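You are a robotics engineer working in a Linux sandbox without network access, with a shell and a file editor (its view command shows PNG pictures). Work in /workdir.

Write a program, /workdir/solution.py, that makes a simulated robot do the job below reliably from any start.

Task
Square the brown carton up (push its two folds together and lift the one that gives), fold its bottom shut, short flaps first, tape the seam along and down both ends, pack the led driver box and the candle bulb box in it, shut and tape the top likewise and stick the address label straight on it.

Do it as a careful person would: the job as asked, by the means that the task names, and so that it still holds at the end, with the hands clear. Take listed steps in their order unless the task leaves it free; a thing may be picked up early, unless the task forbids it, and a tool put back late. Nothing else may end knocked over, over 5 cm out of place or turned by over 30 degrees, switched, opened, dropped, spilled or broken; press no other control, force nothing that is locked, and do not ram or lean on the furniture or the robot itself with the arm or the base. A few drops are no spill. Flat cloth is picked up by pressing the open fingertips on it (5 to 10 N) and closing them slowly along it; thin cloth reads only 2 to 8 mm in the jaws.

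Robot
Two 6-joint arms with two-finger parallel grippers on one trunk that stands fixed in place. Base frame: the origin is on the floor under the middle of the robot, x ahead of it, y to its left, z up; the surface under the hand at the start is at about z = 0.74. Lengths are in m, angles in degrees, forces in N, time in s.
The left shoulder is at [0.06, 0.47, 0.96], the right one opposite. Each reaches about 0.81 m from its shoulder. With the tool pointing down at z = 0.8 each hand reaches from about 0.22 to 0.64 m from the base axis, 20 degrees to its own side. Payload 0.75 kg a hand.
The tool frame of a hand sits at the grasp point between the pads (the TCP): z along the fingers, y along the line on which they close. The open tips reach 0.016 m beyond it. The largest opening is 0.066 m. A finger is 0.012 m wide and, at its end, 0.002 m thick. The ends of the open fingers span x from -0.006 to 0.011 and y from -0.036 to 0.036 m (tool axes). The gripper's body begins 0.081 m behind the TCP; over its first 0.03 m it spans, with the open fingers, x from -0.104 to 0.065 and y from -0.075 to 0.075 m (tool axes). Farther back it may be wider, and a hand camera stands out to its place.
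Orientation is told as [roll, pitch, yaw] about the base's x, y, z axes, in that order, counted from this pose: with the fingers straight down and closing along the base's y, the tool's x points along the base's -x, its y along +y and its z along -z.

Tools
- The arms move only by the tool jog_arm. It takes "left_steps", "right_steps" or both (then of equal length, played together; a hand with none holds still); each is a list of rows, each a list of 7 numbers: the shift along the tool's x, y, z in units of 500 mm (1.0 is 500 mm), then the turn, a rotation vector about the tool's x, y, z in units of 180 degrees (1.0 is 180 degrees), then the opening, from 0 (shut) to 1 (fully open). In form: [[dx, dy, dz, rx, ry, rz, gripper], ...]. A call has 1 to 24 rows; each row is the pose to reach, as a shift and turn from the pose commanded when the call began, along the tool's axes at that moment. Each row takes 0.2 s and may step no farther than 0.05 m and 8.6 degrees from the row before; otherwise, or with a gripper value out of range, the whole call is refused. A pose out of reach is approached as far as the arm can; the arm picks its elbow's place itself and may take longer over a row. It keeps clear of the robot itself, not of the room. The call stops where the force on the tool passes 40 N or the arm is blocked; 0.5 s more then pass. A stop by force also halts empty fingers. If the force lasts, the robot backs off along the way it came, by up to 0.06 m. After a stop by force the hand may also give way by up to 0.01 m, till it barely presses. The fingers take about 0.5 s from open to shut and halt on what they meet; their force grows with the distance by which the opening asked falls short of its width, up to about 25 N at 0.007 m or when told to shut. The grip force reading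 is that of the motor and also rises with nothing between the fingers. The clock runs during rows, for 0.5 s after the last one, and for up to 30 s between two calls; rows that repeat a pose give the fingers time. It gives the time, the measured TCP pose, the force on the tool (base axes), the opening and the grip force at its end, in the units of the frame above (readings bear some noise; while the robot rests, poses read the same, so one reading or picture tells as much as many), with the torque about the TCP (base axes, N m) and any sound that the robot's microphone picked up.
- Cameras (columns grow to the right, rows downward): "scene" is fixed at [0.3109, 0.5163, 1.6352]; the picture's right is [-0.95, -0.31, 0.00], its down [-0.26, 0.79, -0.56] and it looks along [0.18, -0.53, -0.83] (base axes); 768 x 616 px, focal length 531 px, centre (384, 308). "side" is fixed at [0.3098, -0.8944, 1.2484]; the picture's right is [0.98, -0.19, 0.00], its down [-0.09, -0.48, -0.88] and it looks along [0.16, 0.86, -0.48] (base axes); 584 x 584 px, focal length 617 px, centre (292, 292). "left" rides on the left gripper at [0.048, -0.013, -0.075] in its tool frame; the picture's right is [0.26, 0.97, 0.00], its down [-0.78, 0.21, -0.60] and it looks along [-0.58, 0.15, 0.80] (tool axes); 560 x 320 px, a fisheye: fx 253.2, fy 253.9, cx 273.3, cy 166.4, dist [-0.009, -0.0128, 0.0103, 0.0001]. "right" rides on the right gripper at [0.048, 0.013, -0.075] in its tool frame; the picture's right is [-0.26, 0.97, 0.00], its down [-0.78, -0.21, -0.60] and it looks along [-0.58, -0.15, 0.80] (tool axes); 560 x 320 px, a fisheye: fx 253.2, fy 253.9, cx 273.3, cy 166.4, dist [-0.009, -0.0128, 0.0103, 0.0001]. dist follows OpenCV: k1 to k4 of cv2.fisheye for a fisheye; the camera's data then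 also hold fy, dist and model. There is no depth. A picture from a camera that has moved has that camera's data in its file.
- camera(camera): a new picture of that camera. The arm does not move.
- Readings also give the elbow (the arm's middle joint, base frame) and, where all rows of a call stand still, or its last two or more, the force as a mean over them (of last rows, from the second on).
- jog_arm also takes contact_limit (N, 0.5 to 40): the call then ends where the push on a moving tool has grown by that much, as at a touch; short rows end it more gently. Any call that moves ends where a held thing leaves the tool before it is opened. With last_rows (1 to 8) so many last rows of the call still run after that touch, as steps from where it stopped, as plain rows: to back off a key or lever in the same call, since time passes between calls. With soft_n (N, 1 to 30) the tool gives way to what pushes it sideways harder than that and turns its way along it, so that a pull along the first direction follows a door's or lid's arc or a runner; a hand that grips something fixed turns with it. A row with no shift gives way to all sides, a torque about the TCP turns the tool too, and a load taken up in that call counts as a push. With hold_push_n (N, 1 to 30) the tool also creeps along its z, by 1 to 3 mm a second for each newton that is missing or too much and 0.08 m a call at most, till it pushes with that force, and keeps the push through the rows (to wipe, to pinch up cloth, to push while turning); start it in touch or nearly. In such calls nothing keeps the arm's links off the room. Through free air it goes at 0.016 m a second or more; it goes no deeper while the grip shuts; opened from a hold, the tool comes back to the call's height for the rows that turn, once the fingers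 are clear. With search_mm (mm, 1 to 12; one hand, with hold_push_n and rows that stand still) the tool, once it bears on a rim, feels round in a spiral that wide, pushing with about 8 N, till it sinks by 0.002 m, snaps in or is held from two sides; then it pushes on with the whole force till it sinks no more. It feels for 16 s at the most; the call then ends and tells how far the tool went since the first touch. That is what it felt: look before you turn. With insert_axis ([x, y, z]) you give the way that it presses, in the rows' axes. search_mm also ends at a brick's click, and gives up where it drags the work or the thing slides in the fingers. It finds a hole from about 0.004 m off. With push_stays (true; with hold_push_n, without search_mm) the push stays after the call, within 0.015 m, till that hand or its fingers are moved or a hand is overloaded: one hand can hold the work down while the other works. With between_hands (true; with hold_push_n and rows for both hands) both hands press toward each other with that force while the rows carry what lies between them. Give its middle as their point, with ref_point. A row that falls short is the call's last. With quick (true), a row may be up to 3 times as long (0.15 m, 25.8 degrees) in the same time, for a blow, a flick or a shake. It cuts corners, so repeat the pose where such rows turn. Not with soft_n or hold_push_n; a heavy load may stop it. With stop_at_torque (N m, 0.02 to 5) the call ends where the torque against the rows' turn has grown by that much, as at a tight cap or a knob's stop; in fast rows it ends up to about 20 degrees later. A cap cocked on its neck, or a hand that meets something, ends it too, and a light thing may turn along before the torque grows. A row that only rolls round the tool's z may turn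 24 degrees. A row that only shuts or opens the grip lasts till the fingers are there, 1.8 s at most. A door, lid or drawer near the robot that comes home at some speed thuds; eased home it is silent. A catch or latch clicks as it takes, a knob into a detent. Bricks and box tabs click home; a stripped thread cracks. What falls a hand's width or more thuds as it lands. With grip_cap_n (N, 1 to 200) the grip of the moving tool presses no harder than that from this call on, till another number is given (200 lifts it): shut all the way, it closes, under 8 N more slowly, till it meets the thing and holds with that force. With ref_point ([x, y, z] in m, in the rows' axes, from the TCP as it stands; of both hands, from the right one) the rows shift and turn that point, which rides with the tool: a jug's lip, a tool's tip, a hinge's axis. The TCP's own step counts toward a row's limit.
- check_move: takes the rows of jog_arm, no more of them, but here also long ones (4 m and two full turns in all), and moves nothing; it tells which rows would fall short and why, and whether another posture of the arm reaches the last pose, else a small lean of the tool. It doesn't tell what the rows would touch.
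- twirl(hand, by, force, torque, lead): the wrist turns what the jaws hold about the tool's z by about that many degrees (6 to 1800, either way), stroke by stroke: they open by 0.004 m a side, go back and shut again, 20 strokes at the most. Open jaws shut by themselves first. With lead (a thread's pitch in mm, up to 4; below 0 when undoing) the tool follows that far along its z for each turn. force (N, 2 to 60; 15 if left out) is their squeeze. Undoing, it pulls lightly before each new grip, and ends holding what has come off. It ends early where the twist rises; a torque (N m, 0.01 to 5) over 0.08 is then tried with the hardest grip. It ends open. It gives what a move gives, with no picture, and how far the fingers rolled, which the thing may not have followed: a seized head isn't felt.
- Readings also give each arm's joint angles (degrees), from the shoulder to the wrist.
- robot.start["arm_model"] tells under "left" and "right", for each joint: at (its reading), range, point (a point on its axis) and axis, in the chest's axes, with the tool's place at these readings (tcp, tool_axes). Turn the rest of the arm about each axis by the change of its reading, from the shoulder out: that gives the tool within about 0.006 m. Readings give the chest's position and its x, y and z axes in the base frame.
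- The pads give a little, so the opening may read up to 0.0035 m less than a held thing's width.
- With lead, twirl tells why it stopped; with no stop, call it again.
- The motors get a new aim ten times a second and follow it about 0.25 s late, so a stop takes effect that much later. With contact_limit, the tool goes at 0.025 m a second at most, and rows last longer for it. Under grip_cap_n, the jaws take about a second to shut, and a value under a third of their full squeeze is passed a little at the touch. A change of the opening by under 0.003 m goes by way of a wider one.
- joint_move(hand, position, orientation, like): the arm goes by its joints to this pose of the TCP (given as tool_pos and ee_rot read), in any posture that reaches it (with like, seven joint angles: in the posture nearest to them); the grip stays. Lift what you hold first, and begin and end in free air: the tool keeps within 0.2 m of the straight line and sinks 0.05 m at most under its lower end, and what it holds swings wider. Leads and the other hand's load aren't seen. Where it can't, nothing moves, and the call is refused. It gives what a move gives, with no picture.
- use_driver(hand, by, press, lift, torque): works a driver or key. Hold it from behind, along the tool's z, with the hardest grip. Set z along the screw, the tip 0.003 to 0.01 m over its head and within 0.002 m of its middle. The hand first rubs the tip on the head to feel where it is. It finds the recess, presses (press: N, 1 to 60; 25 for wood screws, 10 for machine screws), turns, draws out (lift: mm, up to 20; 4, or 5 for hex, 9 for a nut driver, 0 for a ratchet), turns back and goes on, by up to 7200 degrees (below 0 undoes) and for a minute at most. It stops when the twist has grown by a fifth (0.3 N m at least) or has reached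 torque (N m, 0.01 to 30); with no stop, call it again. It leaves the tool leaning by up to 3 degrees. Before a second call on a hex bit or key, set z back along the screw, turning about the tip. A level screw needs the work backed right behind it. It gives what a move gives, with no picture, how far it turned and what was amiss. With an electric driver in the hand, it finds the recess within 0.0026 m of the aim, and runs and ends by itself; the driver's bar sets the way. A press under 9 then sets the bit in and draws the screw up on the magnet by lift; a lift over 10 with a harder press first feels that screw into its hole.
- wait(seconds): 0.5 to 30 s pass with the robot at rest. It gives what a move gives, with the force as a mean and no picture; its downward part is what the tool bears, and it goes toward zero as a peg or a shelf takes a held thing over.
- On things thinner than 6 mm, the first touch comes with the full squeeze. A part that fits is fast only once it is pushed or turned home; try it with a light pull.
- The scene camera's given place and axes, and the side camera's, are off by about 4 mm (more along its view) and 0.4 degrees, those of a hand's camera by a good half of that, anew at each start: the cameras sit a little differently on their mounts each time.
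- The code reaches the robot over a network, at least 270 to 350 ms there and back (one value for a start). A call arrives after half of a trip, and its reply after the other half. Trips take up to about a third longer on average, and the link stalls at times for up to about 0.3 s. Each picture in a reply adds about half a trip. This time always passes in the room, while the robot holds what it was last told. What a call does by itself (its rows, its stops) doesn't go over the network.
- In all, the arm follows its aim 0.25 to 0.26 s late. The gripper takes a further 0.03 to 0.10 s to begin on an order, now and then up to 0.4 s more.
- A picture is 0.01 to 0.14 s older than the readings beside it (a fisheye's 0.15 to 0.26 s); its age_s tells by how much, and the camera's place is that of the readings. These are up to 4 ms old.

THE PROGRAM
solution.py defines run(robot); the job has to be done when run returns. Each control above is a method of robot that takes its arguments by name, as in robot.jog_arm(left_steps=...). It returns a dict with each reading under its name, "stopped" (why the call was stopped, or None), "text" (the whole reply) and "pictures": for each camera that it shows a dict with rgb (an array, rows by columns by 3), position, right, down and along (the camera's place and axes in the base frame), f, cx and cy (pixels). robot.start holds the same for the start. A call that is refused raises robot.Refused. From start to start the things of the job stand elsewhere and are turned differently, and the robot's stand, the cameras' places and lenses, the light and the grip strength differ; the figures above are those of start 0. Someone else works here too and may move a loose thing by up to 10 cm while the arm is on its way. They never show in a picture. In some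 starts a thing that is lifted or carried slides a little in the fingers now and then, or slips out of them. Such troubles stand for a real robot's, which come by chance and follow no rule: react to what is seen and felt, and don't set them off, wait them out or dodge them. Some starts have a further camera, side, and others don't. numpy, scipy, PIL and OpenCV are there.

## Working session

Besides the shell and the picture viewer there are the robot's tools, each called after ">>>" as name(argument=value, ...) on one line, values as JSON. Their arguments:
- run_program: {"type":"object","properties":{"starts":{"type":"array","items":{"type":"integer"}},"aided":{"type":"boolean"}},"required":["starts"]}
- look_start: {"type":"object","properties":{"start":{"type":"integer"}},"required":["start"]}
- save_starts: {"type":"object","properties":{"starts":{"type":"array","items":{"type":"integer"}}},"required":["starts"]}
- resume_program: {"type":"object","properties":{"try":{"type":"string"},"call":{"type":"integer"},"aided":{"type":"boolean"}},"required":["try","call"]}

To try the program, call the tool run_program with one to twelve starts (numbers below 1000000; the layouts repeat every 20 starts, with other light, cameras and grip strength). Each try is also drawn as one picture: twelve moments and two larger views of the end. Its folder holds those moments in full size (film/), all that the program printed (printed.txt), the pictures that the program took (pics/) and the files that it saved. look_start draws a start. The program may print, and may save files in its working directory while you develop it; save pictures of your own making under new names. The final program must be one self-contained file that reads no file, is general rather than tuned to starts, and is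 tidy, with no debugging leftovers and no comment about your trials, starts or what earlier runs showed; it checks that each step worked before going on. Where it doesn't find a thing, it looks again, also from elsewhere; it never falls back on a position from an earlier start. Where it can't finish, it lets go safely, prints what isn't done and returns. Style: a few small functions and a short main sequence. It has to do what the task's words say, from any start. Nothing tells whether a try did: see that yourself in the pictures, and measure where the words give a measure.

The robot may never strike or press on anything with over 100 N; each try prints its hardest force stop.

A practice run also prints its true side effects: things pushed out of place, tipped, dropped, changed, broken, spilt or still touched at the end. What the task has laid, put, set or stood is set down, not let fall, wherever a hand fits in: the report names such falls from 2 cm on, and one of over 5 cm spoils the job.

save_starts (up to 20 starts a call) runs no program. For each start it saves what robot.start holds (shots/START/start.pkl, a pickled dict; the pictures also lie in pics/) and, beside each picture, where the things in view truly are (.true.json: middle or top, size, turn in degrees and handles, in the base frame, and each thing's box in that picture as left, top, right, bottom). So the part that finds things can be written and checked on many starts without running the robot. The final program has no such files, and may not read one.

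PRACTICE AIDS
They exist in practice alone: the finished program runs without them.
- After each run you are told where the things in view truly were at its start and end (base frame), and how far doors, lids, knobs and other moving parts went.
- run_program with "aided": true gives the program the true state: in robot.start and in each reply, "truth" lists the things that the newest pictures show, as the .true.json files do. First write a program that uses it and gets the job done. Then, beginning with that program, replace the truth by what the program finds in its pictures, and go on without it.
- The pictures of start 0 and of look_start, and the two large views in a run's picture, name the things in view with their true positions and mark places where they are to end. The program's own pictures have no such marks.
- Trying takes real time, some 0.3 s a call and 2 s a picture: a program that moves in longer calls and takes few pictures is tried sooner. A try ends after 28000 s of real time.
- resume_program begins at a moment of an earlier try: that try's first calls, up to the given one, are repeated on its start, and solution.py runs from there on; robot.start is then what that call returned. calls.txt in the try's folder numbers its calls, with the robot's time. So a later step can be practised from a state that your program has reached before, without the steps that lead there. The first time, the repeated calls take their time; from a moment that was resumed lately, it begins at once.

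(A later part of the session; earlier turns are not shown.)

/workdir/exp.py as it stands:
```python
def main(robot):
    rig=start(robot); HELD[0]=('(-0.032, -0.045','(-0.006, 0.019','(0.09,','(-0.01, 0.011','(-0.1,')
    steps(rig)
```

```bash
cd /workdir && ls && wc -l src/*.py && cat dry.py
```

```text
CAL.pkl
LAY.pkl
TR.pkl
__pycache__
an1.py
an10.py
an11.py
an12.py
an13.py
an14.py
an15.py
an16.py
an2.py
an20.py
an21.py
an2g.py
an3.py
an30.py
an31.py
an4.py
an5.py
an6.py
an7.py
an8.py
an9.py
cal1.py
cal2.py
crop.py
crop3d.py
data.py
dev.py
dry.py
ed.py
exp.py
js.py
last.sh
lg.sh
lib.py
mont.py
old_b_stub.py
pics
pv.py
rec.py
rec2.py
runs
shots
solution.py
src
start0
t.py
t1.py
t2.py
t3.py
t4.py
t5.py
t6.py
tab.py
tp.py
v
vis.py
  367 src/a_core.py
  186 src/b1_vision.py
   75 src/b2_things.py
  134 src/b3_look.py
  241 src/c_carton.py
  161 src/d_tape.py
  163 src/e_pack.py
   58 src/f_label.py
   57 src/g_main.py
 1442 total
"""run exp.py against ideal kinematics with ideal things"""
import re,tempfile
from dev import *
import dev
from scipy.spatial.transform import Rotation as Rot
src=open('/workdir/exp.py').read(); m=None
BODY=np.array([[0,0,0],[-.035,.075,-.097],[-.035,-.075,-.097],[.025,.075,-.097],[.025,-.075,-.097],[.065,0.02,-.095],[.065,-0.02,-.095],[-.11,.02,-.094],[-.11,-.02,-.094],[-.11,0,-.146],[0,0,-.2]])
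class Fake:
    class Refused(Exception): pass
    def __init__(s):
        if m: r=pickle.load(open(m.group(1),'rb')); s.start=dict(r.last,truth=list(r.truth.values())); s.arms={a.name:a for a in r.arms}
        else:
            s.start=pickle.load(open('/workdir/shots/10/start.pkl','rb')); s.start['truth']=json.load(open('/workdir/shots/10/pics/000_scene.true.json'))['things']; s.arms={h:Arm(h,s.start) for h in('left','right')}
        s.st=dict(s.start); s.sent={h:a.sent for h,a in s.arms.items()}; s.n=0; s.rows=0
    def out(s,**k): return dict(s.st,stopped=None,text='time\nheard: rip, snap',**k)
    def put(s,h,p,R):
        s.sent[h]=(p,R)
    def sync(s):
        rig=sys._getframe(2).f_locals['self']
        for a in rig.arms:
            q=a.planned-a.errors[:6]; p,R=a.forward(q); s.st[a.name+'_tool_pos']=list(p-TIP*R[:,2]); s.st[a.name+'_joint angles']=list(np.insert(q,2,0))
            s.st[a.name+'_ee_rot']=list(Rot.from_matrix(R@DOWN).as_euler('xyz',degrees=True))
    def jog_arm(s,**k):
        B={h:[s.sent[h]]*24 for h in s.sent}; w=sys._getframe(1); names=[f.name for f in traceback.extract_stack() if f.filename[1]=='_' and f.filename[0]!='a']; tag=names[-1] if names else ''
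        for h in('left','right'):
            p0,R0=s.sent[h]; p0=p0-TIP*R0[:,2]; last=(p0,R0); L=[]
            for r in k.get(h+'_steps',[]):
                p,R=p0+R0@vec(*r[:3])*.5,R0@rot(vec(*r[3:6]),180)
                if norm(p-last[0])>0.05 or norm(turn_between(R,last[1]))>8.6: print('DRY: row too long',h,tag)
                s.sent[h]=(p+TIP*R[:,2],R); last=(p,R); L.append(s.sent[h]); s.rows+=1
            if L: B[h]=L; s.st[h+'_grip_width']=0.022 if 'gun' in tag else 0.05 if 'box' in tag else 0.0 if 'label' in tag else 0.005
        n=len(k.get('left_steps') or k['right_steps']); pts={h:np.array([p+BODY@R.T for p,R in B[h][:n]]) for h in B}
        d=np.linalg.norm(pts['left'][:,1:,None]-pts['right'][:,None,1:],axis=-1).min()
        if d<0.035: print('DRY: hands near %.3f'%d,tag)
        rg=sys._getframe(2).f_locals['self']
        if rg.right.load[1]>2 and 'swing' in [f.name for f in traceback.extract_stack()]:
            G=np.array([p+(np.array([[.19,-.03,.015],[.09,.03,.015],[-.1,0,.015]])@facing(X,52))@R.T for p,R in B['right'][:n]]).reshape(-1,3)
            for name,bad in (('low',G[:,2]<0.85),('carton',(np.linalg.norm(G[:,:2]-work_place(rg)[0][:2],axis=1)<0.12)&(G[:,2]<0.94)),('leaflet',(G[:,0]>0.62+(G[:,2]-0.74)*0.5)&(G[:,1]>-0.12)&(G[:,2]<1.04)),('left',np.linalg.norm(G[:,None]-pts['left'][-1],axis=2).min(1)<0.07)):
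                if bad.any(): print('DRY: gun',name,mm(G[bad][0]),tag)
        for h in B:
            if h+'_steps' not in k: continue
            Q=pts[h][:,1:].reshape(-1,3)
            if Q[:,2].min()<0.755: print('DRY: body low',h,mm(Q[Q[:,2].argmin()]),tag)
            bad=Q[(Q[:,0]<0.187)&(Q[:,2]<0.85)]
            if len(bad): print('DRY: platform',h,mm(bad[0]),tag)
            bad=Q[(Q[:,0]>0.62+(Q[:,2]-0.74)*0.7)&(Q[:,1]>-0.1)]
            if len(bad): print('DRY: leaflet',h,mm(bad[0]),tag)
        s.sync(); return s.out()
    def joint_move(s,**k):
        R=Rot.from_euler('xyz',k['orientation'],degrees=True).as_matrix()@DOWN; s.sent[k['hand']]=(vec(*k['position'])+TIP*R[:,2],R); s.sync(); return s.out()
    def wait(s,seconds): return s.out()
    def camera(s,camera): return s.out(pictures={camera:{'rgb':0}})
def ideal(T,edge):
    """perception that returns what each step expects"""
    th=lambda n:Thing(vec(*T[n]['centre']),heading(T[n]['yaw']))
    def survey(rig): rig.edge=edge; rest(rig,*rig.arms); rig.places.update({b.name:th(b.name).centre for b in BOXES}); rig.todo=[2,33,85,85]
    def carton(rig,h,*a):
        who=sys._getframe(1).f_code.co_name; p,u=work_place(rig)
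        if who=='fold_bottom_shorts': p,u=vec(p[0]+0.015,0.02,0),-Y
        p,u=getattr(rig,'moved',(p,u))
        c=Carton(at_height(p,h),u,0,vec(0,0),vec(0,0)); P.look(rig,rig.arms,c.centre-0.03*Z,(75,50,.56,0)); return c
    mv=P.move_carton
    def move(rig,c,p,u): mv(rig,c,p,u); rig.moved=p,u
    P.move_carton=move; P.photograph=lambda rig,arm:None; P.find_carton=carton
    goal=lambda rig:vec(np.clip(rig.edge + 0.1, 0.365, 0.41), 0.04, TABLE)
    def flat(rig,arms): P.look(rig,arms,goal(rig),(62,54,.54,0)); return Thing(goal(rig),-Y)
    def tube(rig): t=Tube(goal(rig)+0.07*Y,-Y,rig.todo.pop(0)); P.look(rig,rig.arms,t.centre+0.05*Z,(68,50,.56,0)); return t
    def thing(rig,shape,height,view,enough=0):
        t=th({'tape gun':'blue tape gun'}.get(shape.name,shape.name))
        if shape in BOXES and norm(rig.places[shape.name]-t.centre)>0.004: t=Thing(rig.places[shape.name],Y)
        P.look(rig,[rig.right],t.centre,view); return t
    P.find_flat=flat; P.find_tube=tube; P.find_thing=thing; P.confirm=lambda rig,arm,shape,t:t
    P.STEPS[:]=[(s[0],{'survey':survey,'calibrate':lambda rig:0}.get(s[1].__name__,s[1]),*s[2:]) for s in P.STEPS]
    if os.path.exists('/workdir/dry_more.py'): exec(open('/workdir/dry_more.py').read(),globals())
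os.chdir(tempfile.mkdtemp()); so=sys.stdout; dev.save=lambda rig:0
LAY=int(sys.argv[1]); L=pickle.load(open('/workdir/LAY.pkl','rb'))[LAY]; ideal(L,L['edge'])
_sw=Rig.swing
def sw(rig,paths):
    _sw(rig,paths)
    if len(sys.argv)>2: print('  swing',traceback.extract_stack()[-3].name,*[a.name[0]+str(a.planned.round().astype(int).tolist()) for a in paths])
Rig.swing=sw
_pl=Rig.play
def pl(rig,tracks,**k):
    names=[f.name for f in traceback.extract_stack() if f.filename[1]=='_']
    if 'swing' not in names:
        for a,t in tracks.items():
            Q=np.array([a.planned]+[x[0] for x in t]); m=min((Q-LOW).min(),(HIGH-Q).min()); st=max(a.stretch(*a.forward(q)) for q in Q)
            if abs(Q[:,4]).min()<10 or m<8 or st>0.585: print('DRY:',[n for n in names if n not in('move','go','both','g')][-2:],a.name,'q4 %.0f margin %.0f stretch %.3f'%(abs(Q[:,4]).min(),m,st),Q[0].round().astype(int).tolist(),Q[-1].round().astype(int).tolist())
    _pl(rig,tracks,**k)
Rig.play=pl
F=Fake()
try: rig=start(F); steps(rig); err='ok'
except Exception: err=traceback.format_exc()[-900:]
sys.stdout=so; L=open('log.txt').read().split('\n')
L=[l[:200] for l in L if l.startswith(('DRY','FAILED')) and re.search(os.environ.get('G',''),l) or l[:1].islower() or (len(sys.argv)>2 and 'swing' in l and not l.startswith('['))]
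print('\n'.join(l for i,l in enumerate(L) if l not in L[max(i-3,0):i]),err,F.rows,'rows')
```

```bash
cd /workdir && cat src/a_core.py
```

```text
"""Squares up a flat carton, tapes its bottom, packs two boxes, tapes its top and labels it.

Lengths are in m, angles in degrees, forces in N. A hand's place is the point between its
fingertips; its axes are the columns of a matrix, z along the fingers and y across the jaws.
"""
from collections import namedtuple
from contextlib import suppress
from functools import partial
from itertools import product

import cv2
import numpy as np
from scipy.linalg import block_diag
from scipy.ndimage import gaussian_filter, gaussian_filter1d, map_coordinates, maximum_filter
from scipy.spatial.transform import Rotation

X, Y, Z = np.eye(3)
NONE = np.zeros(3)
TABLE = 0.74


class Trouble(Exception):
    """A step did not work out."""


# ---------------------------------------------------------------- geometry

def vec(*values):
    return np.array(values, float)


def norm(v):
    return float(np.linalg.norm(v))


def unit(v):
    return v / norm(v)


def sin(deg):
    return np.sin(np.radians(deg))


def cos(deg):
    return np.cos(np.radians(deg))


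def wrap(deg, period=360):
    return (deg + period / 2) % period - period / 2


def heading(deg):
    return vec(cos(deg), sin(deg), 0)


def yaw_of(v):
    return np.degrees(np.arctan2(v[1], v[0]))


def left_of(v):
    return vec(-v[1], v[0], 0)


def at_height(p, z):
    return vec(p[0], p[1], z)


def rot(axis, deg=1.0):
    """Rotation about a unit axis, or by a rotation vector in degrees."""
    return cv2.Rodrigues(np.radians(axis * deg))[0]


def turn_between(a, b):
    """Rotation vector, in degrees, that takes axes a to axes b."""
    return Rotation.from_matrix(b @ a.T).as_rotvec(degrees=True)


def frame(z, y):
    z = unit(z)
    y = unit(y - z * (y @ z))
    return np.c_[np.cross(y, z), y, z]


def lean(toward, deg, y):
    """Hand axes with the fingers pointing down, tipped by deg toward a level direction."""
    return frame(toward * sin(deg) - Z * cos(deg), y)


def facing(toward, pitch):
    """Hand axes with the camera up and the fingers pitched below a level direction."""
    return lean(toward, 90 - pitch, -left_of(toward))


# ---------------------------------------------------------------- arms

UPPER_ARM, FOREARM, HAND, TIP = vec(0.05955, 0, 0.3), 0.3, 0.2157, 0.016
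FLANGE = np.array([[0, 0, 1], [0, 1, 0], [-1, 0, 0]], float)
DOWN = np.diag([-1.0, 1, -1])
LOW, HIGH = vec(-175, -104, 2, -175, -105, -175), vec(175, 70, 178, 175, 126, 175)
STIFFNESS = vec(80, 200, 200, 44, 54, 13.6)
REACH = 0.575

# Where a hand is to go; a field left out stays as it was. force is what the hand is to exert.
Aim = namedtuple("Aim", "tip axes grip force", defaults=(None,) * 4)


class Arm:
    """One arm: its kinematics, its calibration and what it was last told."""

    def __init__(self, name, reply):
        self.name = name
        self.side = 1 if name == "left" else -1
        self.shoulder = vec(0.06, 0.47 * self.side, 0.96)
        self.errors = np.zeros(12)    # of the six joint readings and of the camera's mount
        self.contact = NONE           # where it pushes, in hand axes from the tip
        self.load = NONE, 0.0         # where a carried weight acts, and how much it is
        self.grip = 1.0
        self.read(reply)
        self.restart()

    def read(self, reply):
        angles = Rotation.from_euler("xyz", reply[self.name + "_ee_rot"], degrees=True)
        axes = angles.as_matrix() @ DOWN
        self.reading = vec(*reply[self.name + "_tool_pos"]) + TIP * axes[:, 2], axes
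        self.joints = np.delete(vec(*reply[self.name + "_joint angles"]), 2)
        self.width = reply[self.name + "_grip_width"]

    def restart(self):
        """Takes the pose that the arm has now as the one that it was told."""
        self.sent, self.planned = self.reading, self.joints + self.errors[:6]
        self.trend, self.force, self.adrift = np.zeros(6), NONE, True

    def measured(self):
        return self.forward(self.joints + self.errors[:6])

    def aim(self):
        return Aim(*self.forward(self.planned), self.grip, self.force)

    def forward(self, q):
        axes = rot(Z, -self.side * q[0]) @ rot(Y, q[1])
        elbow = self.shoulder + axes @ UPPER_ARM
        axes = axes @ rot(Y, q[2] - 90)
        wrist = elbow + FOREARM * axes[:, 0]
        axes = axes @ rot(X, -self.side * q[3]) @ rot(Y, q[4]) @ rot(X, -self.side * q[5])
        return wrist + HAND * axes[:, 0], axes @ FLANGE

    def error_stiffness(self):
        """How unlikely each error is: the hand may be read some degrees off, but its tip only by millimetres."""
        q = vec(0, 45, 100, 0, 45, 0)
        shifts = np.array([self.forward(q + e[:6])[0] - self.forward(q)[0] for e in np.eye(12)]) / 0.002
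        return shifts @ shifts.T + np.diag(vec(1, 0.4, 0.5, 2.5, 1.5, 3, 2, 2, 3, 0.25, 0.25, 0.25) ** -2)

    def stretch(self, tip, axes):
        return norm(tip - HAND * axes[:, 2] - self.shoulder)

    def postures(self, tip, axes):
        """The joint angles for a pose, with the wrist bent either way."""
        wrist = tip - HAND * axes[:, 2] - self.shoulder
        a, d, out = norm(UPPER_ARM), norm(wrist), norm(wrist[:2])
        if d > a + FOREARM - 0.004:
            raise Trouble(f"the {self.name} hand cannot reach there")
        upper = np.arctan2(wrist[2], out) + np.arccos((a * a + d * d - FOREARM ** 2) / (2 * a * d))
        fore = np.degrees(np.arctan2(wrist[2] - a * np.sin(upper), out - a * np.cos(upper)))
        q1 = np.degrees(np.arctan2(UPPER_ARM[2], UPPER_ARM[0]) - upper)
        rest = (rot(Z, yaw_of(wrist)) @ rot(Y, -fore)).T @ axes @ FLANGE.T
        q3, q4, q5 = Rotation.from_matrix(rest).as_euler("XYX", degrees=True)
        q = vec(yaw_of(wrist), q1, 90 - fore - q1, q3, q4, q5) * [-self.side, 1, 1, -self.side, 1, -self.side]
        return q, wrap(q * [1, 1, 1, 1, -1, 1] + [0, 0, 0, 180, 0, 180])

    def inverse(self, tip, axes, near):
        options = [near + wrap(q - near) for q in self.postures(tip, axes)]
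        return min(options, key=lambda q: np.abs(q - near).sum())

    def posture_for(self, aims):
        """Joint angles for the first aim from which the arm can go on through all the others."""
        def cost(first):
            track = [first]
            for aim in complete(self.aim(), aims):
                track.append(self.inverse(aim.tip, aim.axes, track[-1]))
            margin = min((np.array(track) - LOW).min(), (HIGH - np.array(track)).min())
            return 100 * max(12 - margin, 0) + 0.3 * np.abs(first - self.planned).sum() + 100 * (first[4] < -10)
        return min(self.postures(*aims[0][:2]), key=cost)

    def joint_track(self, goal, grip, n):
        """Steps by the joints to a goal, on which the hand does not dip."""
        track, heights = [], (self.aim().tip[2], self.forward(goal)[0][2])
        shares = np.arange(1, n + 1) / n
        bent = np.abs(np.interp(shares, (0, 1), (self.planned[4], goal[4]))) > 16
        rolls = np.cumsum(bent + 1e-3) / np.sum(bent + 1e-3)    # a straight wrist must not roll
        for t, roll in zip(shares, rolls):
            q = self.planned + vec(t, t, t, roll, t, roll) * (goal - self.planned)
            tip, axes = self.forward(q)
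            dip = np.interp(t, (0, 1), heights) - tip[2]
            if dip > 0 and self.stretch(tip + dip * Z, axes) < 0.6:
                q[:3] = self.postures(tip + dip * Z, axes)[0][:3]
            track.append((q, self.grip if grip is None else grip, NONE))
        return track

    def deflection(self, q, point, force):
        """How far the soft joints give way when a point of the hand exerts a force."""
        def work(q):
            tip, axes = self.forward(q)
            return force @ (tip + axes @ point)
        if not force.any():
            return np.zeros(6)
        torque = [(work(q + 0.01 * e) - work(q)) / np.radians(0.01) for e in np.eye(6)]
        return np.degrees(torque / STIFFNESS)

    def motor_pose(self, q, force):
        """The pose to ask for so that the arm gets to q despite sag, friction and the force."""
        self.trend = np.clip(self.trend + (q - self.planned) / 0.15, -1, 1)
        self.planned, self.force = q, force
        upper, fore = norm(UPPER_ARM) * cos(78.8 - q[1]), FOREARM * cos(q[1] + q[2] - 90)
        sag = vec(0, 0.25 + 3.4 * upper + 0.9 * fore, 0.48, 0, -0.06, 0)
        friction = vec(0.17, 0.25 + 1.4 * upper + fore, 0.58, 0.25, 0.3, 0.24)
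        give = self.deflection(q, self.contact, force) + self.deflection(q, self.load[0], self.load[1] * Z)
        return self.forward(q - self.errors[:6] - sag + friction * self.trend + give)


def complete(start, aims):
    """The aims with the fields that they leave out filled in."""
    filled = [start]
    for aim in aims:
        filled.append(Aim(*[old if new is None else new for old, new in zip(filled[-1], aim)]))
    return filled[1:]


def blend(a, b, t):
    """The pose a share t of the way from pose a to pose b."""
    return a[0] + t * (b[0] - a[0]), rot(turn_between(a[1], b[1]), t) @ a[1]


def rows_needed(a, b, step, turn):
    return max(norm(b[0] - a[0]) / step, norm(turn_between(a[1], b[1])) / turn)


class Rig:
    """The robot, and what has been learnt about it and its table."""

    def __init__(self, robot):
        self.robot = robot
        self.left, self.right = Arm("left", robot.start), Arm("right", robot.start)
        self.arms = self.left, self.right
        self.edge = None              # x of the table's front edge
        self.places = {}              # where each thing was last seen
        self.heard = ""

    def call(self, name, **arguments):
        try:
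            reply = getattr(self.robot, name)(**arguments)
        except self.robot.Refused as refusal:
            raise Trouble(f"{name} was refused: {refusal}")
        for arm in self.arms:
            if arm.name + "_ee_rot" in reply:
                arm.read(reply)
        self.heard += "".join(line for line in reply["text"].split("\n") if line.startswith("heard"))
        return reply

    def send(self, rows, **options):
        """Sends rows, each {arm: (tip, axes, grip)}, as shifts and turns from the last pose."""
        steps = {}
        for arm in rows[0]:
            start, base = arm.sent
            steps[arm.name + "_steps"] = [
                [*(base.T @ (tip - start - TIP * (axes - base)[:, 2]) / 0.5).tolist(),
                 *(base.T @ turn_between(base, axes) / 180).tolist(), float(grip)]
                for tip, axes, grip in (row[arm] for row in rows)]
        reply = self.call("jog_arm", **steps, **options)
        trouble = reply["stopped"]
        for arm, (tip, axes, grip) in rows[-1].items():
            short = f"{arm.name} hand out of reach" in reply["text"]
            arm.sent, arm.grip, arm.adrift = (tip, axes), grip, arm.adrift or short
            if short and norm(arm.reading[0] - tip) > 0.04:
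                trouble = f"the {arm.name} hand fell short"
        if trouble:
            for arm in rows[0]:
                arm.restart()
            raise Trouble(trouble)

    def play(self, tracks, **options):
        """Plays {arm: [(joint angles, grip, force), ...]}, the arms in step."""
        rows, last = [], {arm: arm.sent for arm in tracks}
        for points in zip(*tracks.values()):
            poses = {arm: arm.motor_pose(q, force) for arm, (q, _, force) in zip(tracks, points)}
            n = 1 + int(max(rows_needed(last[arm], poses[arm], 0.046, 8.3) for arm in tracks))
            rows += [{arm: (*blend(last[arm], poses[arm], (i + 1) / n), point[1])
                      for arm, point in zip(tracks, points)} for i in range(n)]
            last = poses
        for i in range(0, len(rows), 24):
            self.send(rows[i:i + 24], **options)

    def move(self, paths, step=0.03, turn=6, hold=0, **options):
        """Moves the hands of {arm: [aims]} on straight lines, in step."""
        tracks = {arm: [(arm.planned, arm.grip, arm.force)] for arm in paths}
        paths = {arm: [arm.aim()] + complete(arm.aim(), aims) for arm, aims in paths.items()}
        for legs in zip(*[zip(aims, aims[1:]) for aims in paths.values()]):
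            n = 1 + int(max(max(rows_needed(a, b, step, turn), norm(b.force - a.force) / 2.5) for a, b in legs))
            for (arm, (a, b)), t in product(zip(paths, legs), np.arange(1, n + 1) / n):
                q = arm.inverse(*blend(a, b, t), tracks[arm][-1][0])
                if (q < LOW - 1).any() or (q > HIGH + 1).any():
                    raise Trouble(f"the {arm.name} arm cannot take that pose")
                tracks[arm].append((q, b.grip, a.force + t * (b.force - a.force)))
        self.play({arm: track[1:] + track[-1:] * hold for arm, track in tracks.items()}, **options)

    def go(self, arm, *aims, **options):
        self.move({arm: aims}, **options)

    def both(self, *pairs, **options):
        """Moves both hands through pairs of aims, the left one first."""
        self.move(dict(zip(self.arms, zip(*pairs))), **options)

    def shift(self, arms, by, **options):
        """Moves a hand, or several, by a vector and takes their push off."""
        arms = [arms] if isinstance(arms, Arm) else arms
        self.move({arm: [within_reach(arm, Aim(arm.aim().tip + by, arm.aim().axes, force=NONE))]
                   for arm in arms}, **options)

    def swing(self, paths):
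        """Goes through free air to the first aim of each {arm: [aims]}, in a posture fit for the rest."""
        goals = {arm: arm.posture_for(aims) for arm, aims in paths.items()}
        n = 1 + int(max(np.max(np.abs(q - arm.planned) / [4, 4, 4, 7, 6, 8]) for arm, q in goals.items()))
        self.play({arm: arm.joint_track(goals[arm], aims[0].grip, n) for arm, aims in paths.items()})
        for arm in goals:
            if arm.adrift or np.abs(arm.joints + arm.errors[:6] - arm.planned).max() > 3:
                self.anchor(arm)

    def anchor(self, arm):
        """Brings an arm that has strayed to its planned posture, if the robot finds a way."""
        tip, axes = arm.motor_pose(arm.planned, NONE)
        angles = Rotation.from_matrix(axes @ DOWN).as_euler("xyz", degrees=True)
        with suppress(Trouble):
            self.call("joint_move", hand=arm.name, position=(tip - TIP * axes[:, 2]).tolist(),
                      orientation=angles.tolist(), like=np.insert(arm.planned, 2, 0).tolist())
            arm.sent, arm.adrift = (tip, axes), False

    def approach(self, arm, *aims, then=(), **options):
        """Swings to the first aim and moves through the others; then will follow later."""
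        self.swing({arm: (*aims, *then)})
        self.go(arm, *aims[1:], **options)

    def approach_both(self, *pairs, then=()):
        self.swing(dict(zip(self.arms, zip(*pairs, *then))))
        self.both(*pairs[1:])


def raised(aim, height):
    return aim._replace(tip=aim.tip + height * Z, force=NONE)


def raised_pair(pair, height):
    return [raised(aim, height) for aim in pair]


def within_reach(arm, aim):
    """The aim, with the fingers tipped outward as far as the arm needs to reach it."""
    away = unit(at_height(aim.tip - arm.shoulder, 0))
    for deg in range(0, 60, 2):
        axes = rot(-left_of(away), deg) @ aim.axes
        if arm.stretch(aim.tip, axes) < REACH:
            break
    return aim._replace(axes=axes)


def reach_down(arm, points, y):
    """Hand axes that point as nearly down as the arm can at all the points."""
    far = max(points, key=lambda p: norm(p - arm.shoulder))
    return within_reach(arm, Aim(far, frame(-Z, y))).axes
```

```bash
cd /workdir && cat src/d_tape.py src/g_main.py
```

```text
# ---------------------------------------------------------------- taping

# In the gun's own axes (x from the handle to the head, z along the roll's axle), from its middle.
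ROLLER, GUN_GRASP = vec(0.141, -0.050, 0), vec(-0.050, -0.018, -0.021)

# The gun in the jaws: where the fingertips are on it, and their angle to its handle.
Grasp = namedtuple("Grasp", "tip pivot")

# The roller, from an edge of the carton: how far along the tape's way and how far up it is, the slope of
# the handle, how far its push pries the gun round between the jaws, that push, and the gun's yaw.
Stroke = namedtuple("Stroke", "along up slope pry push lift yaw", defaults=(0, 0, 0))


def gun_aim(grasp, edge, way, stroke):
    along, up, slope, pry, push, lift, yaw = stroke
    x, y = -way * cos(slope) - Z * sin(slope), -way * sin(slope) + Z * cos(slope)
    gun = rot(Z, yaw) @ np.c_[x, y, np.cross(x, y)]
    return Aim(edge + along * way + up * Z + gun @ (grasp.tip - ROLLER),
               gun @ rot(Z, -pry) @ facing(X, grasp.pivot), 0, push * way + lift * Z)


def felt_pry(arm, grasp, edge, way):
    """How far the gun is pried round in the jaws, given that its roller is on the near wall."""
    def gap(pry):
        tip, axes = arm.measured()
        roller = tip + axes @ facing(X, grasp.pivot).T @ rot(Z, pry) @ (ROLLER - grasp.tip)
        return abs((roller - edge) @ way - 0.012)
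    return min(range(-15, 9), key=gap)


def gun_grasp(arm, gun):
    """The open hand round the gun's handle, turned a little if the wrist would be at its stop."""
    for yaw in (0, 3, -3, 6, -6, 9, -9, 12, -12):
        aim = Aim(gun.centre + rot(Z, yaw_of(gun.u)) @ GUN_GRASP, facing(rot(Z, yaw) @ gun.u, 62), 0.8)
        if abs(arm.postures(aim.tip, aim.axes)[0][5]) < HIGH[5] - 7:
            break
    return aim


def over_gun(arm, grasp):
    """The way from where the gun is gripped up and back toward the shoulder."""
    back = unit(at_height(arm.shoulder - grasp.tip, 0))
    return [grasp._replace(tip=grasp.tip + out * back + up * Z) for out, up in ((0, 0.07), (0.02, 0.16), (0.1, 0.28))]


def take_gun(rig):
    """Lifts the tape gun by its handle and returns the aim at which it was gripped."""
    arm, gun = rig.right, find_gun(rig)
    grasp = gun_grasp(arm, gun)
    rig.approach(arm, *over_gun(arm, grasp)[1::-1], then=[grasp], hold=1)
    grasp = gun_grasp(arm, confirm(rig, arm, GUN, gun))
    rig.go(arm, grasp._replace(tip=grasp.tip - 0.045 * grasp.axes[:, 2]), grasp, step=0.012, hold=1)
    rig.go(arm, Aim(grip=0), hold=3)
    if not 0.015 < arm.width < 0.03:
        raise Trouble("the tape gun is not in the jaws")
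    axes, grasp = facing(X, 52), grasp._replace(grip=0)
    arm.contact, arm.load = axes.T @ (ROLLER - GUN_GRASP), (axes.T @ (0.02 * X - GUN_GRASP), 3.0)
    rig.go(arm, *over_gun(arm, grasp), step=0.018)
    report(rig, "lifted")
    return grasp


def return_gun(rig, grasp):
    """Lays the tape gun where it was."""
    arm = rig.right
    rig.approach(arm, *over_gun(arm, grasp)[::-1], step=0.02)
    arm.contact, arm.load = NONE, (NONE, 0.0)
    rig.go(arm, raised(grasp, 0.004), step=0.008, hold=1)
    rig.go(arm, Aim(grip=0.8), hold=2)
    rig.shift(arm, 0.01 * Z - 0.06 * grasp.axes[:, 2], step=0.015)
    rig.shift(arm, 0.12 * Z)


def hold_seam(rig, carton):
    """Presses both long flaps shut with the left fingers astride the seam, toward its near end."""
    toward = rot(Z, -14) @ carton.u
    spot = Aim(carton.centre - 0.053 * carton.u + 0.008 * Z, facing(toward, 55), 1)
    rig.approach(rig.left, raised(spot, 0.09), raised(spot, 0.045))
    rig.go(rig.left, spot._replace(grip=0.85, force=-16 * Z), step=0.008, hold=1)
    if rig.left.measured()[0][2] > spot.tip[2] + 0.006:
        raise Trouble("the long flaps do not shut")


def hold_beside_seam(rig, carton):
    """Moves the left hand out of the gun's way, to press on the left flap alone."""
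    inward = -left_of(carton.u)
    spot = Aim(carton.centre - 0.05 * inward + 0.008 * Z, lean(inward, 52, left_of(inward)), 0.7)
    aside = spot._replace(tip=spot.tip - 0.06 * inward + 0.03 * Z)
    rig.shift(rig.left, 0.025 * Z)
    rig.go(rig.left, Aim(rig.left.aim().tip - 0.1 * inward), aside, raised(spot, 0.015), raised(spot, 0.004))
    rig.go(rig.left, spot._replace(force=-16 * Z), hold=1)


def roll(rig, grasp, edge, way, *strokes, step=0.007, **options):
    rig.go(rig.right, *[gun_aim(grasp, edge, way, Stroke(*s)) for s in strokes], step=step, **options)
    report(rig, str(strokes[-1][:3]))


def stick_far_end(rig, grasp, edge, way, push):
    """Sticks the tape's end on the far wall and rolls it up over the edge; tells whether tape ran."""
    clear = lambda up: Stroke(-0.035, up, 78, -1)
    rig.approach(rig.right, *[gun_aim(grasp, edge, way, clear(up)) for up in (0.06, 0)],
                 then=[gun_aim(grasp, edge, way, Stroke(0.1, 0.01, 55, 0))], step=0.015)
    report(rig, "clear")
    rig.heard = ""
    roll(rig, grasp, edge, way, clear(-0.047), (-0.013, -0.047, 78, 11, push), hold=2)
    roll(rig, grasp, edge, way, (-0.013, -0.025, 78, 11, push, 1), (-0.012, -0.008, 76, 11, push, 1))
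    roll(rig, grasp, edge, way, (-0.012, 0.005, 72, 6, 4, 1), (-0.006, 0.019, 68, 2, 1))
    return "rip" in rig.heard


def finish_near_end(rig, grasp, edge, way):
    """Rolls the tape down the near wall and cuts it by tipping the blade in."""
    def press(up, slope, push, **options):
        roll(rig, grasp, edge, way, (0.012, up, slope, felt_pry(rig.right, grasp, edge, way), -push), **options)

    roll(rig, grasp, edge, way, (0.008, 0.016, 38, 2), (0.026, 0.002, 30, 2), (0.026, -0.022, 24, 2))
    roll(rig, grasp, edge, way, (0.008, -0.022, 24, 1, -2.5), hold=1)
    for up in (-0.02, -0.035, -0.05):
        press(up, 24, 6.5, hold=1)
    rig.heard = ""
    for up, slope in product((-0.049, -0.058), range(40, 61, 4)):
        press(up, slope, 3.5, turn=3, hold=1)
        if "snap" in rig.heard:
            break
    pry = felt_pry(rig.right, grasp, edge, way)
    roll(rig, grasp, edge, way, (0.035, -0.04, 52, pry), (0.035, 0.04, 54, pry), (0, 0.06, 56, pry),
         (-0.1, 0.08, 60, pry), step=0.015)


def lay_tape(rig, carton):
    """Runs the gun up the far wall, along the seam and down the near wall."""
    way = -carton.u
    far, near = [carton.centre + s * 0.1037 * way + 0.0037 * Z for s in (-1, 1)]
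    rig.ref = far, way
    for pivot, push in ((53, 6), (53, 9), (59, 8), (47, 8)):
        grasp = Grasp(vec(-0.05, -0.016, -0.015), pivot)
        if stick_far_end(rig, grasp, far, way, push):
            break
    else:
        raise Trouble("the tape does not stick on the far wall")
    roll(rig, grasp, far, way, (0.006, 0.016, 62, 2, 1), (0.012, 0.011, 61, 6, 1.5, -6), (0.09, 0.011, 58, 9, 1.5, -7),
         step=0.01)
    hold_beside_seam(rig, carton)
    rig.ref = near, way
    roll(rig, grasp, near, way, (-0.06, 0.011, 50, 10, 1.5, -6), (-0.01, 0.011, 44, 9, 1, -5), step=0.01)
    finish_near_end(rig, Grasp(grasp.tip - 0.003 * X, grasp.pivot), near, way)


def tape_seam(rig, height):
    """Tapes the upper seam, from down the far wall to down the near one."""
    carton = find_carton(rig, height, 95, 48)
    hold_seam(rig, carton)
    grasp = take_gun(rig)
    try:
        lay_tape(rig, carton)
    finally:
        return_gun(rig, grasp)
    rig.shift(rig.left, 0.08 * Z + 0.05 * left_of(carton.u))


# ---------------------------------------------------------------- the job

def withdraw(rig):
    """Lets go and draws both hands back."""
    for arm in rig.arms:
        arm.contact, arm.load = NONE, (NONE, 0.0)
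        with suppress(Trouble):
            rig.go(arm, Aim(grip=max(arm.grip, 0.8), force=NONE), hold=2, grip_cap_n=200)
            rig.shift(arm, -0.04 * arm.aim().axes[:, 2] + 0.01 * Z, step=0.015)
        with suppress(Trouble):
            rig.shift(arm, max(1.06 - arm.aim().tip[2], 0) * Z)


def attempt(rig, name, step, *arguments):
    """Does a step, anew if it goes wrong; tells whether it was done."""
    for _ in range(3):
        try:
            step(rig, *arguments)
            return True
        except Trouble as trouble:
            print(f"{name}: {trouble}")
            withdraw(rig)
    return False


STEPS = [
    ("look over the table", survey),
    ("make room at the led driver box", park_box, BOXES[0]),
    ("make room at the candle bulb box", park_box, BOXES[1]),
    ("bring the carton between the hands", place_flat),
    ("look at it closely", calibrate),
    ("square it up", square_up),
    ("stand it bottom up", stand_up),
    ("fold the short bottom flaps", fold_bottom_shorts),
    ("fold the long bottom flaps", fold_bottom_longs),
    ("tape the bottom", tape_seam, INVERTED),
    ("turn the carton over", turn_over),
    ("spread the top flaps", spread_longs),
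    ("pack the led driver box", pack_box, BOXES[0], -1),
    ("pack the candle bulb box", pack_box, BOXES[1], 1),
    ("fold the top flaps", fold_top),
    ("tape the top", tape_seam, UPRIGHT),
    ("turn the carton toward the label", turn_for_label),
    ("stick the label on", stick_label),
]


def run(robot):
    rig = Rig(robot)
    for i, step in enumerate(STEPS):
        if not attempt(rig, *step):
            print("Not done:", ", ".join(name for name, *_ in STEPS[i:]))
            break
    with suppress(Trouble):
        rest(rig, *rig.arms)
```

```bash
cd /workdir && cat src/b2_things.py src/b3_look.py
```

```text
# ---------------------------------------------------------------- the things of the job

Thing = namedtuple("Thing", "centre u")
Tube = namedtuple("Tube", "centre u angle")
Carton = namedtuple("Carton", "centre u skew shorts longs")
INVERTED, UPRIGHT = TABLE + 0.1715, TABLE + 0.1035


def panel(a, b, across):
    return [a, b, b + across, a + across]


def prism(outline, low, high):
    """The sides and the top of an upright block or cylinder."""
    n = len(outline)
    ring = [vec(*corner, high) for corner in outline] * 2
    return np.array([panel(ring[i], ring[i + 1], (low - high) * Z) for i in range(n)]
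                    + [ring[i:i + 2] + ring[i + n // 2:i + n // 2 + 2] for i in range(n // 2 if n > 4 else 1)])


def block(x, y, length, width, low, high):
    return prism(vec(x, y) + np.array([(1, 1), (-1, 1), (-1, -1), (1, -1)]) * (length / 2, width / 2), low, high)


def disc(x, y, radius, low, high):
    return prism([vec(x, y) + radius * heading(deg)[:2] for deg in range(0, 360, 30)], low, high)


def flat_parts():
    faces = [panel(vec(-0.171, -0.05, 0.007), vec(-0.029, -0.05, 0.012), 0.1 * Y),
             panel(vec(-0.029, -0.05, 0.0125), vec(0.171, -0.05, 0.0125), 0.1 * Y)]
    for s in (1, -1):
        faces += [panel(vec(-0.167, s * 0.048, 0.007), vec(-0.029, s * 0.048, 0.012), s * 0.0705 * Y),
                  panel(vec(-0.029, s * 0.048, 0.0125), vec(0.168, s * 0.048, 0.0125), s * 0.0732 * Y)]
    return {"lit card": np.array(faces)}


def tube_parts(angle):
    up = 0.143 * vec(cos(angle), 0, sin(angle))
    ring = [corner + vec(0, -0.1205, 0.002) for corner in panel(-0.102 * X, 0.102 * X, up)] * 2
    return {"card": np.array([panel(ring[i], ring[i + 1], 0.241 * Y) for i in range(4)])}


def carton_parts(height, skew, *flaps):
    """The walls, and the near and far short flaps and the right and left long ones, folded in so far."""
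    across, top = heading(90 + skew), (height - TABLE) * Z
    faces = [panel(-0.1 * X - 0.07 * across, 0.1 * X - 0.07 * across, 0.14 * across)] if height < INVERTED else []
    for angle, (out, along) in zip(flaps, ((-X, across), (X, across), (-across, X), (across, X))):
        reach, half, lower = (0.1037, 0.0725, 0.0037) if along is across else (0.0737, 0.1025, 0)
        a, b = top + reach * out - half * along, top + reach * out + half * along
        flap = 0.072 * (Z * cos(angle) - out * sin(angle))
        faces += [panel(a, b, -top), panel(a + 0.005 * along - lower * Z, b - 0.005 * along - lower * Z, flap)]
    return {"card": np.array(faces)}


def carton_shape(height, shorts, longs):
    """The standing carton, its short and its long flaps folded in by about so much."""
    angles = 0, shorts, shorts, longs, longs
    return Shape("carton", partial(carton_parts, height), angles, (4, 10, 10, 15, 15),
                 [(yaw, *angles) for yaw in range(-115, 46, 20)])


def fixed(name, **parts):
    return Shape(name, lambda: parts)


FLAT = Shape("carton", flat_parts)
TUBE = Shape("carton", tube_parts, (60,), (40,), list(product((-105, -90, -75), (5, 30, 55, 80, 105))))
BOXES = [fixed("led driver box", blue=block(0, 0, 0.135, 0.05, 0, 0.04)),
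         fixed("candle bulb box", yellow=block(0, 0, 0.135, 0.05, 0, 0.04))]
GUN = fixed("tape gun", orange=disc(0.038, 0.01, 0.055, 0.004, 0.054),
            blue=np.r_[block(-0.087, -0.017, 0.129, 0.02, 0.014, 0.044), disc(0.038, 0.01, 0.038, 0.054, 0.054)])
LABEL = fixed("address label", white=block(0, 0, 0.076, 0.114, 0.075, 0.075)[4:], grey=block(0, 0.026, 0.12, 0.118, 0, 0.075))


# ---------------------------------------------------------------- looking

# A view is the line of sight's yaw (inward) and pitch, the wrist's distance and the hand's roll.
CALIBRATION_VIEWS = (45, 48, 0.48, -70), (105, 48, 0.45, 70), (80, 68, 0.46, 130), (20, 65, 0.5, -20)
OTHER_VIEWS = (0, 0, 0, 0), (-8, -6, 0.02, 0), (-25, -12, 0.04, 0), (10, 6, 0.08, 40), (-15, -4, 0.1, -40), (0, 0, 0.02, 0)


def viewpoint(arm, target, yaw, pitch, distance, roll):
    """The aim at which the hand's camera looks at the target, the wrist that far off or as near as it gets."""
    wanted = target - distance * (heading(-arm.side * yaw) * cos(pitch) - Z * sin(pitch)) - arm.shoulder
    wrist = arm.shoulder + unit(wanted) * np.clip(norm(wanted), 0.27, 0.56)
    sight = unit(target - wrist)
    axes = rot(sight, arm.side * roll) @ frame(sight, -left_of(sight)) @ rot(Y, 8)
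    posture = arm.postures(wrist + HAND * axes[:, 2], axes)[0]
    return Aim(*arm.forward(np.clip(posture, LOW + 20, HIGH - 20)), 1)


def rest(rig, *arms):
    """Takes hands out of the way."""
    rig.swing({arm: [Aim(vec(0.3, 0.45 * arm.side, 1.04), facing(-arm.side * Y, 80), 1)] for arm in arms})


def photograph(rig, arm):
    return Picture(arm, rig.call("camera", camera=arm.name)["pictures"][arm.name])


def look(rig, arms, target, view):
    rig.swing({arm: [viewpoint(arm, target, *view)] for arm in arms})
    return [photograph(rig, arm) for arm in arms]


def spot_of(pose, height=TABLE):
    return vec(*pose[:2] / 1000, height)


def locate(rig, shape, arms, height, view, enough=0.75):
    """Looks for a thing where it was last, then from elsewhere; gives its pose and the pictures."""
    for change in OTHER_VIEWS:
        target = at_height(rig.places[shape.name], height)
        pictures = look(rig, arms, target, np.add(view, change))
        pose, fit = recognise(pictures, shape)
        if fit > enough:
            rig.places[shape.name] = spot_of(pose)
            if norm(spot_of(pose, height) - target) < 0.11:
                return pose, pictures
    raise Trouble(f"the {shape.name} is not to be seen as it should be")


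def confirm(rig, arm, shape, thing):
    """The thing as the hand sees it from close by, just before taking it."""
    pose, fit = refine([photograph(rig, arm)], shape, vec(*1000 * thing.centre[:2], yaw_of(thing.u)), (), (16, 12, 8, 5, 4))
    if fit < 0.4:
        raise Trouble(f"the {shape.name} has moved")
    return Thing(spot_of(pose, thing.centre[2]), heading(pose[2]))


def slots_first(pictures, pose):
    """The flat carton's pose, turned so that the slots between its flaps lie where its model has them."""
    def contrast(yaw):
        lines = np.moveaxis(np.mgrid[-0.036:-0.022:0.001, -0.11:0.11:0.005, :1], 0, 3)[:, :, 0]
        points = spot_of(pose, TABLE + 0.012) + lines @ rot(Z, yaw).T
        pixels = [(picture, picture.project(points)) for picture in pictures]
        return sum(np.std(sample(picture.hsv[2], at), 0) @ np.min(sample(picture.evidence("card"), at) > 0, 0)
                   for picture, at in pixels)
    return vec(*pose[:2], max(pose[2], pose[2] + 180, key=contrast))


def find_flat(rig, arms):
    pose, pictures = locate(rig, FLAT, arms, TABLE, (62, 54, 0.54, 0), 0.65)
    pose = refine(pictures, FLAT, slots_first(pictures, pose))[0]
    return Thing(spot_of(pose), heading(pose[2]))


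def calibrate(rig):
    """Learns the errors of both arms from pictures of the flat carton, and returns these."""
    pictures, before = [], [arm.errors for arm in rig.arms]
    for arm in rig.arms:
        pictures += [look(rig, [arm], rig.places[FLAT.name], view)[0] for view in CALIBRATION_VIEWS]
        rest(rig, arm)
    pose = refine(pictures, FLAT, recognise(pictures[3:4], FLAT)[0], rig.arms, (24, 20, 16, 12, 8, 6))[0]
    pose, fit = refine(pictures, FLAT, slots_first(pictures, pose), rig.arms, (6, 4, 3, 3))
    for arm, errors in zip(rig.arms, before):
        arm.errors = arm.errors if fit > 0.8 else errors
        arm.planned = arm.planned + (arm.errors - errors)[:6]
    if fit <= 0.8:
        raise Trouble("the pictures of the flat carton do not agree")
    rig.places[FLAT.name] = spot_of(pose)
    return pictures


def survey(rig):
    """Calibrates the arms, and finds the table's front edge and the things on the table."""
    rest(rig, *rig.arms)
    pictures = look(rig, [rig.left], vec(0.45, 0.15, TABLE), (50, 60, 0.58, 0))
    rig.places[FLAT.name] = spot_of(recognise(pictures, FLAT)[0])
    pictures = calibrate(rig)
    pixels = [(picture, picture.project(GRID + TABLE * Z)) for picture in pictures]
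    bare = sum(sample(picture.evidence("table"), at) > 0.9 for picture, at in pixels)
    rig.edge = GRID[np.argmax(np.mean(bare > 1, 1) > 0.2), 0, 0] - 0.005
    pictures = [look(rig, [rig.right], vec(x, y, TABLE), (yaw, 58, 0.52, 0))[0]
                for x, y, yaw in ((0.4, -0.05, 60), (0.55, -0.15, 40), (0.4, -0.3, 60), (0.65, -0.45, 30))]
    for shape in (*BOXES, GUN, LABEL):
        rig.places[shape.name] = spot_of(recognise(pictures, shape)[0])


def find_tube(rig):
    """The lying carton and the angle at which its walls stand; u points to the right."""
    pose, _ = locate(rig, TUBE, rig.arms, TABLE + 0.05, (68, 50, 0.56, 0))
    return Tube(spot_of(pose), heading(pose[2]), pose[3])


def find_carton(rig, height, shorts, longs):
    """The standing carton, its upper flaps folded in by about those angles; u points ahead or to the right."""
    pose, _ = locate(rig, carton_shape(height, shorts, longs), rig.arms, height - 0.03, (75, 50, 0.56, 0))
    return Carton(spot_of(pose, height), heading(pose[2]), pose[3], pose[4:6], pose[6:])


def find_thing(rig, shape, height, view, enough=0.7):
    pose, _ = locate(rig, shape, [rig.right], TABLE + height, view, enough)
    return Thing(spot_of(pose, TABLE + height), heading(pose[2]))


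def find_box(rig, shape):
    return find_thing(rig, shape, 0.02, (60, 55, 0.43, 0))


def find_gun(rig):
    return find_thing(rig, GUN, 0.029, (0, 62, 0.43, 180))


def find_label(rig):
    return find_thing(rig, LABEL, 0.075, (50, 55, 0.42, 0), 0.5)
```

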